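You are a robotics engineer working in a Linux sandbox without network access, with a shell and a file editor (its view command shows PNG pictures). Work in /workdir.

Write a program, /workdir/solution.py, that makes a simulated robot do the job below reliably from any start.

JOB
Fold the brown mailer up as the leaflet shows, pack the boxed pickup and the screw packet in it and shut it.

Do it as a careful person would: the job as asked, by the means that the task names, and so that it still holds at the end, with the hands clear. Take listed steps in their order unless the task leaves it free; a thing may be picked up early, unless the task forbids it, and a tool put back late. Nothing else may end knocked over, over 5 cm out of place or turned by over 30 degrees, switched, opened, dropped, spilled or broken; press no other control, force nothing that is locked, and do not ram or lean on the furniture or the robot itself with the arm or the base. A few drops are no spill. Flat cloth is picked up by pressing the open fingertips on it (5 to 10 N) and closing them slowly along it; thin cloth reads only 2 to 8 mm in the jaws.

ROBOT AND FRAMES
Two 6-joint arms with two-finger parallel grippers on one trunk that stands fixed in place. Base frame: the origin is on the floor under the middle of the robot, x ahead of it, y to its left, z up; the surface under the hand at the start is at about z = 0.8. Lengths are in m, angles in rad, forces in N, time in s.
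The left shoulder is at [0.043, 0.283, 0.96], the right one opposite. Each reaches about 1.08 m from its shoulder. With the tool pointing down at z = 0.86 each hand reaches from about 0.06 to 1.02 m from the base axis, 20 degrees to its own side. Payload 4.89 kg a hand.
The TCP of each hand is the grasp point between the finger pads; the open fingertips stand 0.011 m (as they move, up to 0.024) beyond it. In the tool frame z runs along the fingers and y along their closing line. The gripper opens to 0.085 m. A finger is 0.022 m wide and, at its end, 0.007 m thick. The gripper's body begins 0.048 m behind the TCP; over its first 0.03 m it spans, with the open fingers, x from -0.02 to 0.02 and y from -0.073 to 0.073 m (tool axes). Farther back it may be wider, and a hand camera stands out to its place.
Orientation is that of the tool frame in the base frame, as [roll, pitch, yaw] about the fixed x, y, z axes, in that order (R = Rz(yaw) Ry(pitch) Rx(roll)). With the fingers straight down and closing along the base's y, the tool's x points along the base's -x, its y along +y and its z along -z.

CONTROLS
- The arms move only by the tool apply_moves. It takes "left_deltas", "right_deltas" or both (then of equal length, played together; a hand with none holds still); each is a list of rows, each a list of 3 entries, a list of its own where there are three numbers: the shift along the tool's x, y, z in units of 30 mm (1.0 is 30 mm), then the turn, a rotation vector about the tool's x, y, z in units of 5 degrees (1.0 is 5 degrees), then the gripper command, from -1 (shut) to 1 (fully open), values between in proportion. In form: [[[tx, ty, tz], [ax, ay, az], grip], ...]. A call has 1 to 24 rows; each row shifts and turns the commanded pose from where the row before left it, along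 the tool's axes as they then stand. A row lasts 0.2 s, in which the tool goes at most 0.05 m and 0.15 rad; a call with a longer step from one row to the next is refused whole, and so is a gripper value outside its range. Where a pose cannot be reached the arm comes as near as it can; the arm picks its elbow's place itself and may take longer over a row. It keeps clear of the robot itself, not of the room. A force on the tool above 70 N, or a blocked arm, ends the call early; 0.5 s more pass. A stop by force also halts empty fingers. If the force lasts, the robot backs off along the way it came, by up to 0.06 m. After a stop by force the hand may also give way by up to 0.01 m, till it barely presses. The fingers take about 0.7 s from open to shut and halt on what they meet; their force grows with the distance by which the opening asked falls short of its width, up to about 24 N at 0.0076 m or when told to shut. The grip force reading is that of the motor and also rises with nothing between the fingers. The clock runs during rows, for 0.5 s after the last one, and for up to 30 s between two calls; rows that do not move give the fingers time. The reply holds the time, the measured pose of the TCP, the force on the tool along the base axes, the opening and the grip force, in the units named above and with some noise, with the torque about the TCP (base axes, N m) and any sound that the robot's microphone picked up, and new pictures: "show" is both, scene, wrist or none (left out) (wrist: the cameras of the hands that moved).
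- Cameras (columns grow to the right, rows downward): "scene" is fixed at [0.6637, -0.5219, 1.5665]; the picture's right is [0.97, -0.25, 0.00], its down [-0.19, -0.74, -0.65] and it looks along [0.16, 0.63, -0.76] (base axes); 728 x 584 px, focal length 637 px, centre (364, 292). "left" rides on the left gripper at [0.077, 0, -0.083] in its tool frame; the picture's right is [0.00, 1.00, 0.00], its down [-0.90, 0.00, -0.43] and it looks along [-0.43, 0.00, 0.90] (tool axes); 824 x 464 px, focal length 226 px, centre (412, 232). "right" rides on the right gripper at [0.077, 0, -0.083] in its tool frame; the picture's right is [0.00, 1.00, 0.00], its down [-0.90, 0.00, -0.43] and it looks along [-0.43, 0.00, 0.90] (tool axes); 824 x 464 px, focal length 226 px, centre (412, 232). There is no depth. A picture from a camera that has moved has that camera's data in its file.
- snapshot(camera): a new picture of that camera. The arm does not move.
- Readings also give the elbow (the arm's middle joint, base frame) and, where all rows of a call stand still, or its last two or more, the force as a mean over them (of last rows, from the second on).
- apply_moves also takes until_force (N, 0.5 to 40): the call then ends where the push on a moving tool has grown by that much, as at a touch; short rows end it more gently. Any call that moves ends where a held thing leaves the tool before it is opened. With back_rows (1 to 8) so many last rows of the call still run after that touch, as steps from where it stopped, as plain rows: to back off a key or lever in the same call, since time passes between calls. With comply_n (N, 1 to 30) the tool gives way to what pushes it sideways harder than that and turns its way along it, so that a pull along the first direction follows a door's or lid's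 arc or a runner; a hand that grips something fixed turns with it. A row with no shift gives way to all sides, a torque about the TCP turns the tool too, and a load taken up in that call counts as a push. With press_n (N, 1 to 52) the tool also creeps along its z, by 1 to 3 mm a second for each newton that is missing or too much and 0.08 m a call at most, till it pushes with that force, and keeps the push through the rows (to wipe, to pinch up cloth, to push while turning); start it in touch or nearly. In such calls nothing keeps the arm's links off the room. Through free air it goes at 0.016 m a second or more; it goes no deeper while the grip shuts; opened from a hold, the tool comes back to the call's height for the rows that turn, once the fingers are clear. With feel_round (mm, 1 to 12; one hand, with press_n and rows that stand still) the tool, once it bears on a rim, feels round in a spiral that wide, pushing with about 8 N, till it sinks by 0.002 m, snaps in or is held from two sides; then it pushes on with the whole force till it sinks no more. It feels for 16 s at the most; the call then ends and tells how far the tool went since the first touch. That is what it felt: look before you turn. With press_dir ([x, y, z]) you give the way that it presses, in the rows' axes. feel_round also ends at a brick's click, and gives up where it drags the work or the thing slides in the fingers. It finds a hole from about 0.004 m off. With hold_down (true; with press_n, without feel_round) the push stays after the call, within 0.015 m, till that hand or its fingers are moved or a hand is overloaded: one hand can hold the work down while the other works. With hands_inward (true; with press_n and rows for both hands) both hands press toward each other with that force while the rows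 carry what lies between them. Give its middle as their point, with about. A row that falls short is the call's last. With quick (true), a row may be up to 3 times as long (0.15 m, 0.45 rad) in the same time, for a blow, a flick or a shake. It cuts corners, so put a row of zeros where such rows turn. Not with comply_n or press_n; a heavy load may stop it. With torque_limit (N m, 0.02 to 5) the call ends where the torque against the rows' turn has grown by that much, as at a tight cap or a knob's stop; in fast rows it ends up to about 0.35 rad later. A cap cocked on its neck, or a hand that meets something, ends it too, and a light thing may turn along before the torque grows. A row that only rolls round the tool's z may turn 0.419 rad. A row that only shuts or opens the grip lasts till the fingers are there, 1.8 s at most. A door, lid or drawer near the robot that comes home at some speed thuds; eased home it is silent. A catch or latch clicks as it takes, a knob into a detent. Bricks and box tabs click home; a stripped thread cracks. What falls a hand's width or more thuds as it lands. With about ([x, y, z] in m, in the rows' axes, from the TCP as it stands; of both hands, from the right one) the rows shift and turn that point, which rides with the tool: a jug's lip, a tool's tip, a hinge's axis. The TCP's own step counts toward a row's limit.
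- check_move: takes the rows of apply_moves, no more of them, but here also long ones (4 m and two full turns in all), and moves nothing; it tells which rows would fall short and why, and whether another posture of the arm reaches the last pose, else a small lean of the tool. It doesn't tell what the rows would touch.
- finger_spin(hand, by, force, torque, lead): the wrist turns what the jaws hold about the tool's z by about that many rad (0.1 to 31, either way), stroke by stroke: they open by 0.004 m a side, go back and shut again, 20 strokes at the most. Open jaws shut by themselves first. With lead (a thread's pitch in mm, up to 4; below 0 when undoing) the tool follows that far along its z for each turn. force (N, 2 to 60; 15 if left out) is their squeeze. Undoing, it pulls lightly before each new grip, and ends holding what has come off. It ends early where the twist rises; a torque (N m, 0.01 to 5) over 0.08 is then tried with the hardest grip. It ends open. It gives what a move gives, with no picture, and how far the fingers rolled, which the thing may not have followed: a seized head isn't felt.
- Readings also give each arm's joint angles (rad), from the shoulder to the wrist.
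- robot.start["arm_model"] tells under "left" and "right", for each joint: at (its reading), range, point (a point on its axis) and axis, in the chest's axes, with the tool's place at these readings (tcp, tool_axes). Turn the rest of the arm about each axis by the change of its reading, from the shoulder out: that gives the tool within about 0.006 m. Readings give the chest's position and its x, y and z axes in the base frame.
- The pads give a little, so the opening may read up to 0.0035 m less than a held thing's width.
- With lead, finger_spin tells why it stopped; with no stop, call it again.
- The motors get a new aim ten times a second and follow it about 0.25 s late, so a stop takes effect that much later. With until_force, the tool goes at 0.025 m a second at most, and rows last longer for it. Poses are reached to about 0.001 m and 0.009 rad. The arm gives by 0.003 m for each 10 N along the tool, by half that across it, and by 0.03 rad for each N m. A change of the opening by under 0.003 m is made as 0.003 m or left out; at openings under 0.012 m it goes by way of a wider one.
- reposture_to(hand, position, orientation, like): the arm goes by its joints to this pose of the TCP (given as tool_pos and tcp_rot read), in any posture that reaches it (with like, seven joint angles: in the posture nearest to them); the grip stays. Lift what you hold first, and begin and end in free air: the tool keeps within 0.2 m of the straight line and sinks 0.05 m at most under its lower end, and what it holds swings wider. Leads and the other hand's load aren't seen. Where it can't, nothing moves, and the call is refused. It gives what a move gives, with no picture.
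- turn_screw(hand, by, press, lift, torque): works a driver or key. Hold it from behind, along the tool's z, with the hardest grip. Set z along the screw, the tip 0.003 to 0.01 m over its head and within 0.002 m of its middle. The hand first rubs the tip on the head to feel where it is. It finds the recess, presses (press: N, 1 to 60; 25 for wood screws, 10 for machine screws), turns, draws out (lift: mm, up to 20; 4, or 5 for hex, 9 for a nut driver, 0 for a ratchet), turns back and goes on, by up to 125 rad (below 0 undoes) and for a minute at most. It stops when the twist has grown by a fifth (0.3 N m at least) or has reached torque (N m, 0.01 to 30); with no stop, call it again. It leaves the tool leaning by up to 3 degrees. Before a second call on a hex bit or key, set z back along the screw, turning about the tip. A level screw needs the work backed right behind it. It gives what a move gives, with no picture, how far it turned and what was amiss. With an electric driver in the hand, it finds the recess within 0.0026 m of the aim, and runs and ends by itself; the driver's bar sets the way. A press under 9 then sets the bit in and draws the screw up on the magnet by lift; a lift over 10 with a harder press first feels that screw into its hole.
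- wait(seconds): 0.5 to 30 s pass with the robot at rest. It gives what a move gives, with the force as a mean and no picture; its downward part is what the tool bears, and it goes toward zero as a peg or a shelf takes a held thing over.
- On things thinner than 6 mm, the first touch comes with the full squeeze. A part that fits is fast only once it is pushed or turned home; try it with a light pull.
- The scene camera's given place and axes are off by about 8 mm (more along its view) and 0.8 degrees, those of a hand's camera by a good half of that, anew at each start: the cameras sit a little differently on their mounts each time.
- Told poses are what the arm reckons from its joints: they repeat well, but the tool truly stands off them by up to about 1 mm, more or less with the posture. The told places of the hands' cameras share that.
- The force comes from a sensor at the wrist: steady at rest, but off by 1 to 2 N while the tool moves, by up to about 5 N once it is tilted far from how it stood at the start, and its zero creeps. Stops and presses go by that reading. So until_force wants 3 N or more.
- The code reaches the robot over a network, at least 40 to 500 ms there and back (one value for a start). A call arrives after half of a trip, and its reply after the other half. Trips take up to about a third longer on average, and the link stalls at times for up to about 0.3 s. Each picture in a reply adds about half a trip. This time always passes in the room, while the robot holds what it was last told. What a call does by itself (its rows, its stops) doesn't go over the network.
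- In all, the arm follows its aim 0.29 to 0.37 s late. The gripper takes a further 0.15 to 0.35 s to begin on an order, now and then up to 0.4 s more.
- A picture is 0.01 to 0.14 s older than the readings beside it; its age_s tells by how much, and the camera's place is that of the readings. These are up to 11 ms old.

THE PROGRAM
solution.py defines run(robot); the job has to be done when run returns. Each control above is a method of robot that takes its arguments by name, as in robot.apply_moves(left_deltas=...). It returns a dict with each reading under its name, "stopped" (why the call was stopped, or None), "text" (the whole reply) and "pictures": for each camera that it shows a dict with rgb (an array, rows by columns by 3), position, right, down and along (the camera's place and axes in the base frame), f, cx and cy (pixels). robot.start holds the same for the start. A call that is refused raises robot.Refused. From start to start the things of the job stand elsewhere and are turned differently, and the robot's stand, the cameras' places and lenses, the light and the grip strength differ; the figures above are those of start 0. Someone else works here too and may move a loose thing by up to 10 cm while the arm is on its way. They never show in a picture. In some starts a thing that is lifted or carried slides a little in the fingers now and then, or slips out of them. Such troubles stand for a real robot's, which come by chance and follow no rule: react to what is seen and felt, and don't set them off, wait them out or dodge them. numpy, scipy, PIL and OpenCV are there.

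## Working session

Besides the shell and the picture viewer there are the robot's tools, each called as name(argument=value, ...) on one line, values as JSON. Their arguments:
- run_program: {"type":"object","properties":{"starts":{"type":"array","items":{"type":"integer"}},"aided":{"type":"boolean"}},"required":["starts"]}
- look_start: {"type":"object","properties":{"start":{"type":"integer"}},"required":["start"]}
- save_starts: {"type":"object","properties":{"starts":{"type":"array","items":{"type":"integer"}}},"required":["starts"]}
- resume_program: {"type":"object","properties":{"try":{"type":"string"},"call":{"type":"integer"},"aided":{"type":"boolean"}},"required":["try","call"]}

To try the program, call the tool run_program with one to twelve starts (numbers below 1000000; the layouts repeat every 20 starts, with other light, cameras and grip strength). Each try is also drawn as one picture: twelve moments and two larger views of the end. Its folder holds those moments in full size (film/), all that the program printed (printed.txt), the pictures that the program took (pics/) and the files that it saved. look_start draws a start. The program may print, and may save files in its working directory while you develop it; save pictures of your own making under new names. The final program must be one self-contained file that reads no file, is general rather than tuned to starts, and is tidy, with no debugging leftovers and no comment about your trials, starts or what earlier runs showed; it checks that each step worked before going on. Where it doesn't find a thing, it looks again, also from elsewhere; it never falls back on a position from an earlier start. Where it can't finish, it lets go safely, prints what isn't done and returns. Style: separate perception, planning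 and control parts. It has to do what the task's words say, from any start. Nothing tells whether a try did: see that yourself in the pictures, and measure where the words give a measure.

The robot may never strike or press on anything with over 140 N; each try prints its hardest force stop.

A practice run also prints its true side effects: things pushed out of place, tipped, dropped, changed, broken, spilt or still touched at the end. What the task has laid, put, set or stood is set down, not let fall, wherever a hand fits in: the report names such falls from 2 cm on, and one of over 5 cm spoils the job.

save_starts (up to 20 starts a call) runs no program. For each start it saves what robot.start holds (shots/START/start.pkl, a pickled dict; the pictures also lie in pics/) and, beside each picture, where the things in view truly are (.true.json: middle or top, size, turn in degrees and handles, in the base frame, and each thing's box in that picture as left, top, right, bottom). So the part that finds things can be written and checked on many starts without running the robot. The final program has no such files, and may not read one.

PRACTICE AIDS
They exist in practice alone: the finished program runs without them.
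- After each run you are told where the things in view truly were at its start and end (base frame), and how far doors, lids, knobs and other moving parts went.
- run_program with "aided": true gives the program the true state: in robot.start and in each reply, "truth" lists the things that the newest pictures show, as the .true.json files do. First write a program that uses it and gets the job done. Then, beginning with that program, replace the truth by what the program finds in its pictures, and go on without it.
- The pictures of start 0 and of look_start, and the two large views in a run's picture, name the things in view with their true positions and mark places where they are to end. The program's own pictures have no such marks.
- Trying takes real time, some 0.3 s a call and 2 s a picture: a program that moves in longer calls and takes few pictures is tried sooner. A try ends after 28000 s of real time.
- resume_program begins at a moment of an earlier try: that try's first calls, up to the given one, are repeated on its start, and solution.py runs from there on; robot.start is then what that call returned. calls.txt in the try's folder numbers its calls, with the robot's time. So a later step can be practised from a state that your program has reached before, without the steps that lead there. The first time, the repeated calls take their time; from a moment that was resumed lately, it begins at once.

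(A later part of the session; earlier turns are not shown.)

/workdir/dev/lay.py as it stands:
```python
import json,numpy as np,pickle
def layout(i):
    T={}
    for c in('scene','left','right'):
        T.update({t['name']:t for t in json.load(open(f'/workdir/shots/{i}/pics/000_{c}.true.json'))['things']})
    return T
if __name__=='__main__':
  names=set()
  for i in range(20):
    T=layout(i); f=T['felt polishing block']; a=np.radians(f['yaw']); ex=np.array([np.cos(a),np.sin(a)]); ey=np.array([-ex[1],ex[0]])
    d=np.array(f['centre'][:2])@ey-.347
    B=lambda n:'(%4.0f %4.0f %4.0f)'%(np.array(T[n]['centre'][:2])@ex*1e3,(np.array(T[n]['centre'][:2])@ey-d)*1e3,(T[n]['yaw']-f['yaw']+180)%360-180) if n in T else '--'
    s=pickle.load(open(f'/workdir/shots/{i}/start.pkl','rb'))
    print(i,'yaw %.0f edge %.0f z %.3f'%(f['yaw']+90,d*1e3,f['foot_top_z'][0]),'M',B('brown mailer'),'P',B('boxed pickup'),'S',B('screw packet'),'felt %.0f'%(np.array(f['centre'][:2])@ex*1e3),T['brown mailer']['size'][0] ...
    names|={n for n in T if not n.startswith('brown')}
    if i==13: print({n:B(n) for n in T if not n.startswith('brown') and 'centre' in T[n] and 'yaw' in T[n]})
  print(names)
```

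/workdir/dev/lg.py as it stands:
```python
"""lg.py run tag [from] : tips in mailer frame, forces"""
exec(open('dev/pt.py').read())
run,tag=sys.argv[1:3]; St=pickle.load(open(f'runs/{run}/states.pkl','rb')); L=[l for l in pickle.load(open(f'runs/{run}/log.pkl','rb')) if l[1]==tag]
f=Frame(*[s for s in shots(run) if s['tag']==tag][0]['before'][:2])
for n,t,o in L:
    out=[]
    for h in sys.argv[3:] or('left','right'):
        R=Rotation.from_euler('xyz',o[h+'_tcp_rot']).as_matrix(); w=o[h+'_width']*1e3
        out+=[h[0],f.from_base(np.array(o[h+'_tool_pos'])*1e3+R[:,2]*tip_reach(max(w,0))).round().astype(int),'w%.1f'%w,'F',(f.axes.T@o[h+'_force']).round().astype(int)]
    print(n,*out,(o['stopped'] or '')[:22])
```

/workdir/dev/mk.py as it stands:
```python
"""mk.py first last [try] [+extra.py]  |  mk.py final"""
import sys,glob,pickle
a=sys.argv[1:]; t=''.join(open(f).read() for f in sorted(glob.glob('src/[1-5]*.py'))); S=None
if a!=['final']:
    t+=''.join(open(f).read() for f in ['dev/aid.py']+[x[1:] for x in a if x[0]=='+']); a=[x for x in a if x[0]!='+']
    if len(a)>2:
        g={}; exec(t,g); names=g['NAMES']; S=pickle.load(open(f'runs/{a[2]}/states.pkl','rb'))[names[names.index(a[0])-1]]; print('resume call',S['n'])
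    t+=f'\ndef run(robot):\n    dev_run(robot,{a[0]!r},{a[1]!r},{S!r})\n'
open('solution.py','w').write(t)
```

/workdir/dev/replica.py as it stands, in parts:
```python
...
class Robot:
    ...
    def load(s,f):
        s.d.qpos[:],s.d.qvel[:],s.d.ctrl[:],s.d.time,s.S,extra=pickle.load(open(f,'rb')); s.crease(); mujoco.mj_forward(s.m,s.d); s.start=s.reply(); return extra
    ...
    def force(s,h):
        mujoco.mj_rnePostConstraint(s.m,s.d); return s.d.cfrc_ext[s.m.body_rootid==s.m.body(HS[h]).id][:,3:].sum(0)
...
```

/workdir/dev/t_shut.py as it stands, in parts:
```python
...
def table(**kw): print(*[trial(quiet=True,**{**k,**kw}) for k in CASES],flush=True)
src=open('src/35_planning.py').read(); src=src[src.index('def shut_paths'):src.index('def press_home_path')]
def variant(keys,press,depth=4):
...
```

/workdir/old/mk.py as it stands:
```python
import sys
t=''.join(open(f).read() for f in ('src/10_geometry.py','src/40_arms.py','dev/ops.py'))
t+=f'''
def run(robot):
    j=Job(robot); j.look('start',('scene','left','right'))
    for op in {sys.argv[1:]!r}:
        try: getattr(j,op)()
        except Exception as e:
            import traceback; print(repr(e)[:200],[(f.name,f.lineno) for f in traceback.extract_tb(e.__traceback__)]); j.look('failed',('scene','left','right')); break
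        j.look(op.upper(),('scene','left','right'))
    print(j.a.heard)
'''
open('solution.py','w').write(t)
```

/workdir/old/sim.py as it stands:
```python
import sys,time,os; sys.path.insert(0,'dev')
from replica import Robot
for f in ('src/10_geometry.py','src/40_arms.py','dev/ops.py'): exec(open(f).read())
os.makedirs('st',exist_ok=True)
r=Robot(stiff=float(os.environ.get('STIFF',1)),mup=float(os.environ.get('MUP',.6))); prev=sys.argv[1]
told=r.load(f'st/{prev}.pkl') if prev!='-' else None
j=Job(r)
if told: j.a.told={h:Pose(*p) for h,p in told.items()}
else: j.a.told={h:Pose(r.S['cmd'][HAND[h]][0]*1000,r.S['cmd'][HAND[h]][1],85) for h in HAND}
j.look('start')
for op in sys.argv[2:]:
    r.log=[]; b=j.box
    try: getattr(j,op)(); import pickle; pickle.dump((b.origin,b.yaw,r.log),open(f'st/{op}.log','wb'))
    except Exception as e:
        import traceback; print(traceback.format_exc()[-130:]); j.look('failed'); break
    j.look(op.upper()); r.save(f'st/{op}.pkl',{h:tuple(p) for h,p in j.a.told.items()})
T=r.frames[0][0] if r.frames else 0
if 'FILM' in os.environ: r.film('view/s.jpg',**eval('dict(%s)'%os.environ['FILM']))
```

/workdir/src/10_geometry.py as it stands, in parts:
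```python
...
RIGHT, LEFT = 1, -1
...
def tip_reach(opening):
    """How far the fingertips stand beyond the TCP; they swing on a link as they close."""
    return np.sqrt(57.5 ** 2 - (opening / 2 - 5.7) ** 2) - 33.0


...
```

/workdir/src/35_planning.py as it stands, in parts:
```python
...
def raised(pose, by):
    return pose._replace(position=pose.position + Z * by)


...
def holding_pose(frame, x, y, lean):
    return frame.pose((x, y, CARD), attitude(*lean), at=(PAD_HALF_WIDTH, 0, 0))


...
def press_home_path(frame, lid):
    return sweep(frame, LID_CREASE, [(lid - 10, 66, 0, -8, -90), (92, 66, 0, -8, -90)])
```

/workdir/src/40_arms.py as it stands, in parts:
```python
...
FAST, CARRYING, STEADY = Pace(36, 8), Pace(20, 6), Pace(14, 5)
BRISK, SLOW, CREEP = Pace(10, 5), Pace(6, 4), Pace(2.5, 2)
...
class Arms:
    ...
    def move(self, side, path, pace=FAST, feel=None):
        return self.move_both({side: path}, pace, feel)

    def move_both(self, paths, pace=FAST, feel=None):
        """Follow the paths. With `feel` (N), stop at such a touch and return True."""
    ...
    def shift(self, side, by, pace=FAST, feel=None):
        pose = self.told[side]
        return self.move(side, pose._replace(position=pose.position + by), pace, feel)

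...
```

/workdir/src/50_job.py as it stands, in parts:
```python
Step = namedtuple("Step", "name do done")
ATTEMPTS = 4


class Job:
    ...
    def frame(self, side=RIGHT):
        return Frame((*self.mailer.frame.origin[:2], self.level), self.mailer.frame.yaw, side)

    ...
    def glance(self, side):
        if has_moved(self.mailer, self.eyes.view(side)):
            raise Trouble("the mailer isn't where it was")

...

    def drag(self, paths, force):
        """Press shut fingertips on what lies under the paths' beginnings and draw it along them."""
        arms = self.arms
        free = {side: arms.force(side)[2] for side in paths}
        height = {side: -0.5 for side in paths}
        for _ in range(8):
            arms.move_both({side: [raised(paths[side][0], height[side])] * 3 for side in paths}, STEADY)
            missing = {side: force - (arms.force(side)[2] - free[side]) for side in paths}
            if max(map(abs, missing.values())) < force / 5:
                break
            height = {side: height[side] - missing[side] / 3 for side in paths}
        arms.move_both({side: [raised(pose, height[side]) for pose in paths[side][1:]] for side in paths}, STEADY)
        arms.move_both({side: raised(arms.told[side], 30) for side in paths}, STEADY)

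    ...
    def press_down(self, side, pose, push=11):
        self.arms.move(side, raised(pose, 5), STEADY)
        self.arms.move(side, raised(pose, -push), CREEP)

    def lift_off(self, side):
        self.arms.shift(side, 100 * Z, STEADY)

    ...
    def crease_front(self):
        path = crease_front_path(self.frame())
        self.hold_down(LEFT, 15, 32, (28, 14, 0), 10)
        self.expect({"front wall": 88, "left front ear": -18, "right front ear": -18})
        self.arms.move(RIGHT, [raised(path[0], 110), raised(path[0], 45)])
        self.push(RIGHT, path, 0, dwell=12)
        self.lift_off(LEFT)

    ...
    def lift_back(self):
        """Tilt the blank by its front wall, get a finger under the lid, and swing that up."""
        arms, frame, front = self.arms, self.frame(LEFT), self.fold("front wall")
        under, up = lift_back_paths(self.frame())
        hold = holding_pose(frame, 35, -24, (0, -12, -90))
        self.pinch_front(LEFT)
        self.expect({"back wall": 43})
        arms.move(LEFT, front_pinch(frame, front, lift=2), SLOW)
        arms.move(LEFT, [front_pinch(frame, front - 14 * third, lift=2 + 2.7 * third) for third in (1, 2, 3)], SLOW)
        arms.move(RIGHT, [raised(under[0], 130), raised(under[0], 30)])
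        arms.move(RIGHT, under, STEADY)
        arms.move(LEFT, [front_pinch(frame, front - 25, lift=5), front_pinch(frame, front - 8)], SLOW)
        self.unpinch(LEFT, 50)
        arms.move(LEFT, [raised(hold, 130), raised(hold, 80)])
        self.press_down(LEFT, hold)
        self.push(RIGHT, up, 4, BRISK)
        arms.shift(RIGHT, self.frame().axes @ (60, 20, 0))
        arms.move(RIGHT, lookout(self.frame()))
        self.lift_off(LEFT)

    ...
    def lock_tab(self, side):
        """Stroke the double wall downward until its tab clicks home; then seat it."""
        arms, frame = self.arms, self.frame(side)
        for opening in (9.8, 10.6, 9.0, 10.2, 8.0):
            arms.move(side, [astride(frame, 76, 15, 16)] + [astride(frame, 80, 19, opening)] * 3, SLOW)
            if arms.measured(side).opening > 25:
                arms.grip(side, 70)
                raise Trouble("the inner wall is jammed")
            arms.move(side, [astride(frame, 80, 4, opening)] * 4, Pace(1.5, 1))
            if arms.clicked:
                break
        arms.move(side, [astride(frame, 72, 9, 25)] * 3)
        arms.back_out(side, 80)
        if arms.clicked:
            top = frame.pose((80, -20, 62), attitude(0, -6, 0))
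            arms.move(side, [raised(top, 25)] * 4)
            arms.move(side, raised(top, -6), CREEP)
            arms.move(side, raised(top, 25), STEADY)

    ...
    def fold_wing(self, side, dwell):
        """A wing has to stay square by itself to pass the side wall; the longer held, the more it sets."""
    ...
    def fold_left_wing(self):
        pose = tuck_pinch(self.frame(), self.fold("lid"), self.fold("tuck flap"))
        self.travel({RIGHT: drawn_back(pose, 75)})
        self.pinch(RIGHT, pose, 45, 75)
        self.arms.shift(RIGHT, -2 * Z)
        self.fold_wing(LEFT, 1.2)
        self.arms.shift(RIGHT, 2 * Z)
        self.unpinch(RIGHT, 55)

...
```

```bash
cd /workdir && python3 - <<'E'
exec(open('dev/pt.py').read())
for f in sorted(glob.glob('runs/0[45][167]_*/log.pkl')):
    L=pickle.load(open(f,'rb')); o=[]
    for tag,h,push in(('front','left',10),('back2','left',11),('earsL','right',11)):
        v=[]
        for n,t,x in L:
            if t==tag and x[h+'_tool_pos'][2]<.83 and x[h+'_width']<.002:
                R=Rotation.from_euler('xyz',x[h+'_tcp_rot']).as_matrix(); p=np.array(x[h+'_tool_pos'])*1e3+R@(11,0,tip_reach(0)); v.append([p[2]-800,x[h+'_force'][2],np.degrees(np.arccos(-R[2,2]))])
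        z,F,a=np.median(v,0); o.append('| z %.1f F %.0f k %.1f lean %.1f'%(z,F,F/(z-3+push),a))
    print(f[5:16],*o)
E
```

```text
046_start15 | z 2.3 F 21 k 2.2 lean 31.3 | z 2.0 F 22 k 2.2 lean 28.4 | z 1.9 F 17 k 1.7 lean 22.4
046_start17 | z 2.3 F 22 k 2.3 lean 31.3 | z 2.0 F 24 k 2.5 lean 28.3 | z 1.6 F 17 k 1.8 lean 22.5
046_start7/ | z 2.5 F 13 k 1.3 lean 31.1 | z 2.2 F 13 k 1.3 lean 28.3 | z 2.6 F 17 k 1.6 lean 21.9
046_start9/ | z 2.2 F 16 k 1.7 lean 31.2 | z 2.1 F 20 k 2.0 lean 28.2 | z 1.8 F 15 k 1.5 lean 22.3
047_start12 | z 2.4 F 22 k 2.4 lean 31.3 | z 2.1 F 26 k 2.6 lean 28.2 | z 2.1 F 20 k 2.0 lean 22.0
047_start15 | z 2.7 F 18 k 1.9 lean 31.4 | z 2.1 F 19 k 1.9 lean 28.4 | z 2.0 F 14 k 1.4 lean 21.9
047_start5/ | z 2.3 F 19 k 2.0 lean 31.4 | z 2.0 F 26 k 2.6 lean 28.6 | z 2.5 F 20 k 1.9 lean 22.4
047_start8/ | z 2.5 F 20 k 2.2 lean 31.4 | z 2.1 F 23 k 2.2 lean 28.5 | z 1.9 F 18 k 1.8 lean 22.2
051_start0/ | z 1.9 F 24 k 2.7 lean 31.3 | z 1.7 F 26 k 2.7 lean 28.3 | z 1.9 F 19 k 1.9 lean 22.1
051_start10 | z 2.4 F 12 k 1.3 lean 31.3 | z 2.3 F 15 k 1.4 lean 28.2 | z 2.4 F 9 k 0.9 lean 22.3
051_start11 | z 2.3 F 22 k 2.4 lean 31.3 | z 2.0 F 24 k 2.4 lean 28.5 | z 2.1 F 17 k 1.7 lean 22.2
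051_start16 | z 2.7 F 29 k 3.0 lean 31.7 | z 2.5 F 31 k 3.0 lean 28.4 | z 1.8 F 26 k 2.7 lean 22.3
051_start18 | z 2.3 F 23 k 2.5 lean 31.6 | z 2.1 F 28 k 2.8 lean 28.8 | z 2.2 F 21 k 2.0 lean 22.4
051_start2/ | z 2.2 F 33 k 3.5 lean 31.7 | z 1.9 F 34 k 3.4 lean 28.4 | z 1.7 F 24 k 2.4 lean 22.3
051_start4/ | z 2.4 F 11 k 1.2 lean 31.3 | z 2.2 F 10 k 1.0 lean 28.2 | z 2.4 F 8 k 0.7 lean 22.3
051_start6/ | z 2.0 F 20 k 2.2 lean 31.3 | z 2.0 F 22 k 2.2 lean 28.1 | z 1.9 F 17 k 1.7 lean 22.4
```

```bash
cd /workdir && cat > dev/strokes.py <<'E'
exec(open('dev/pt.py').read())
for f in sorted(glob.glob('runs/'+sys.argv[1]+'*/log.pkl')):
    L=pickle.load(open(f,'rb')); o=[]
    for tag,h in(('sideR','right'),('sideL','left')):
        v=[x for n,t,x in L if t==tag and .005<x[h+'_width']<.02 and not x['stopped']]
        o.append('| '+' '.join('%.1f/%.0f/%.0f'%(x[h+'_width']*1e3,x[h+'_finger_force'],x[h+'_force'][2]) for x in v[1::2]))
    print(f[5:16],*o)
E
python3 dev/strokes.py '0[45][167]'
```

```text
046_start15 | 10.0/1/1 10.4/0/0 9.6/3/4 | 10.0/2/4
046_start17 | 10.8/2/4 11.2/1/2 10.0/4/6 10.3/2/3 | 11.2/3/6 11.5/1/3 9.6/3/7
046_start7/ | 10.4/2/3 | 9.7/1/1
046_start9/ | 11.3/2/4 11.3/1/1 9.6/2/3 | 9.6/1/2
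047_start12 | 9.5/14/16 | 9.5/3/3
047_start15 | 9.6/12/17 | 9.6/2/4
047_start5/ | 10.6/2/4 11.0/0/1 10.6/3/4 10.6/2/4 9.5/6/7 | 10.6/2/3 10.6/0/1 9.5/3/4
047_start8/ | 10.4/2/3 | 10.8/3/2 11.2/1/-0 9.5/3/2
051_start0/ | 10.5/2/3 11.5/2/4 | 13.7/9/16 10.7/2/4 10.1/2/4
051_start10 | 9.3/3/6 | 9.3/1/1
051_start11 | 11.5/3/6 11.8/4/7 9.2/29/14 | 9.6/4/5
051_start16 | 10.8/3/5 11.2/1/3 9.6/3/5 | 9.6/1/2
051_start18 | 9.7/1/0 | 9.4/3/3
051_start2/ | 9.6/1/1 10.9/0/0 | 9.6/2/2
051_start4/ | 9.3/1/1 10.2/0/0 9.3/1/1 | 11.5/3/6 11.5/1/3 9.6/2/3
051_start6/ | 9.9/1/1 | 9.6/0/1
```

```bash
cd /workdir && python3 - <<'E'
p='src/50_job.py'; t=open(p).read()
a=t.index('    def drag(self'); b=t.index('    def lift_off')
t=t[:a]+'''    def bear_down(self, poses, force):
        """The arms give, each by its own amount: aim below the poses till they push with the force."""
        arms = self.arms
        arms.move_both({side: raised(pose, 6) for side, pose in poses.items()}, STEADY)
        free = {side: arms.force(side)[2] for side in poses}
        depth, lack = dict.fromkeys(poses, force / 3), dict.fromkeys(poses, 1.0)
        for _ in range(5):
            depth = {side: min(depth[side] * np.clip(lack[side], 0.4, 3) ** 0.8, 26) for side in poses}
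            arms.move_both({side: [raised(pose, -depth[side])] * 3 for side, pose in poses.items()}, CREEP)
            lack = {side: force / max(arms.force(side)[2] - free[side], 1) for side in poses}
            if all(0.8 < share < 1.2 for share in lack.values()):
                break
        return depth

    def drag(self, paths, force):
        """Press shut fingertips on what lies under the paths' beginnings and draw it along them."""
        depth = self.bear_down({side: path[0] for side, path in paths.items()}, force)
        self.arms.move_both({side: [raised(pose, -depth[side]) for pose in paths[side][1:]] for side in paths}, STEADY)
        self.arms.move_both({side: raised(paths[side][-1], 25) for side in paths}, STEADY)

    def hold_down(self, side, x, y, lean=(28, 0, 0)):
        pose = holding_pose(self.frame(side), x, y, lean)
        self.arms.move(side, [raised(pose, 130), raised(pose, 80)])
        self.glance(-side)
        self.bear_down({side: pose}, HOLDING_FORCE)

'''+t[b:]
t=t.replace('self.press_down(LEFT, hold)','self.bear_down({LEFT: hold}, HOLDING_FORCE)').replace('(28, 14, 0), 10)','(28, 14, 0))')
t=t.replace('ATTEMPTS = 4\n','ATTEMPTS = 4\nHOLDING_FORCE = 21\n')
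t=t.replace('(9.8, 10.6, 9.0, 10.2, 8.0)','(9.8, 9.0, 10.6, 8.4, 10.2, 9.4, 8.0, 7.0)').replace('self.fold_wing(LEFT, 1.2)','self.fold_wing(LEFT, 0.9)')
t=t.replace('self.arms.shift(side, 100 * Z, STEADY)','self.arms.shift(side, 110 * Z, STEADY)')
open(p,'w').write(t)
p='src/35_planning.py'; t=open(p).read()
t=t.replace('(92, 66, 0, -8, -90)','(93.5, 66, 0, -8, -90)'); open(p,'w').write(t)
E
grep -n "press_down\|lift_off" src/50_job.py | head -20; python3 dev/lg.py 051_start4 hook | sed -n '1,22p'
```

```text
128:    def lift_off(self, side):
202:        self.lift_off(LEFT)
211:        self.lift_off(LEFT)
239:        self.lift_off(LEFT)
248:        self.lift_off(LEFT)
261:        self.lift_off(-side)
438:        self.lift_off(RIGHT)
23 l [85 53 62] w0.0 F [1 0 0] r [-85   7  62] w0.0 F [0 0 0] 
25 l [85 54  2] w0.0 F [0 0 0] r [-85   7   2] w0.0 F [0 0 0] 
26 l [85 54  1] w0.0 F [0 2 6] r [-84   7   1] w0.0 F [-1  1  6] 
27 l [85 54  1] w0.0 F [1 2 8] r [-84   7   1] w0.0 F [-1  2 10] 
28 l [168 222   1] w0.0 F [-1 -2  5] r [ -2 176   1] w0.0 F [-1 -2  4] 
29 l [169 223  30] w0.0 F [ 1  0 -1] r [ -2 176  30] w0.0 F [ 0  0 -1] 
36 l [133 237  63] w0.0 F [0 0 0] r [ 20 102  63] w0.0 F [0 0 0] 
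38 l [132 237   3] w0.0 F [0 0 0] r [ 19 102   3] w0.0 F [0 0 0] 
39 l [132 237   1] w0.0 F [1 1 6] r [ 20 102   1] w0.0 F [0 1 3] 
40 l [132 237   1] w0.0 F [1 1 8] r [ 20 101   1] w0.0 F [-1  2  9] 
41 l [133 237   1] w0.0 F [ 1  2 10] r [ 20 101   1] w0.0 F [-2  2  9] 
42 l [156 149   1] w0.0 F [2 3 6] r [ -2 225   1] w0.0 F [-1 -2  4] 
43 l [156 149  29] w0.0 F [ 0  0 -1] r [ -3 226  30] w0.0 F [ 0  0 -1] 
50 l [126 241  65] w0.0 F [0 0 0] r [ 13 106  65] w0.0 F [0 0 0] 
52 l [126 241   4] w0.0 F [0 0 0] r [ 13 105   4] w0.0 F [0 0 0] 
53 l [126 241   1] w0.0 F [0 1 2] r [ 13 105   1] w0.0 F [0 0 0] 
54 l [126 241   1] w0.0 F [0 2 8] r [ 13 105   1] w0.0 F [-1  1  6] 
55 l [126 241   1] w0.0 F [1 2 8] r [ 13 105   1] w0.0 F [-2  1  9] 
56 l [157 149   1] w0.0 F [1 3 3] r [ -2 224   1] w0.0 F [-2 -2  4] 
57 l [157 148  29] w0.0 F [0 0 0] r [ -2 225  29] w0.0 F [ 0  0 -1] 
64 l [128 241  66] w0.0 F [1 0 0] r [ 15 105  66] w0.0 F [0 0 0] 
66 l [128 240   5] w0.0 F [0 1 1] r [ 15 105   6] w0.0 F [0 0 0] 
```

```bash
cd /workdir; EDGE=330,5 BLANK=20,200,30 TAG=e timeout 550 python3 dev/sim.py survey earsL; python3 dev/mk.py survey shut
```

```text
edge 330 yaw 5.0 z 800.0 #22; hook #35 d(4 4 3); hook #48 d(-0 -3 -0); hook #65 fw=46 F30; 
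      BODY 36 ('r', 140, 'cam-plate') 209
front #85 fw=84 rfe=-32 lfe=-32 F35; carry1 #100; back1 #128 bw=39; 
      odd: R+link~tuck flap 1
back2 #150 d(1 -7 -2) bw=83 rfe=-14 rbe=-29 lfe=-14 lbe=-29; carry2 #165; earsR #189 rfe=83 rbe=86; 
      odd: L+driver~lid 1 L-coupler~front wall 2
earsL #214 lfe=84 lbe=84; 
      odd: R+coupler~front wall 2 R-driver~lid 1
```

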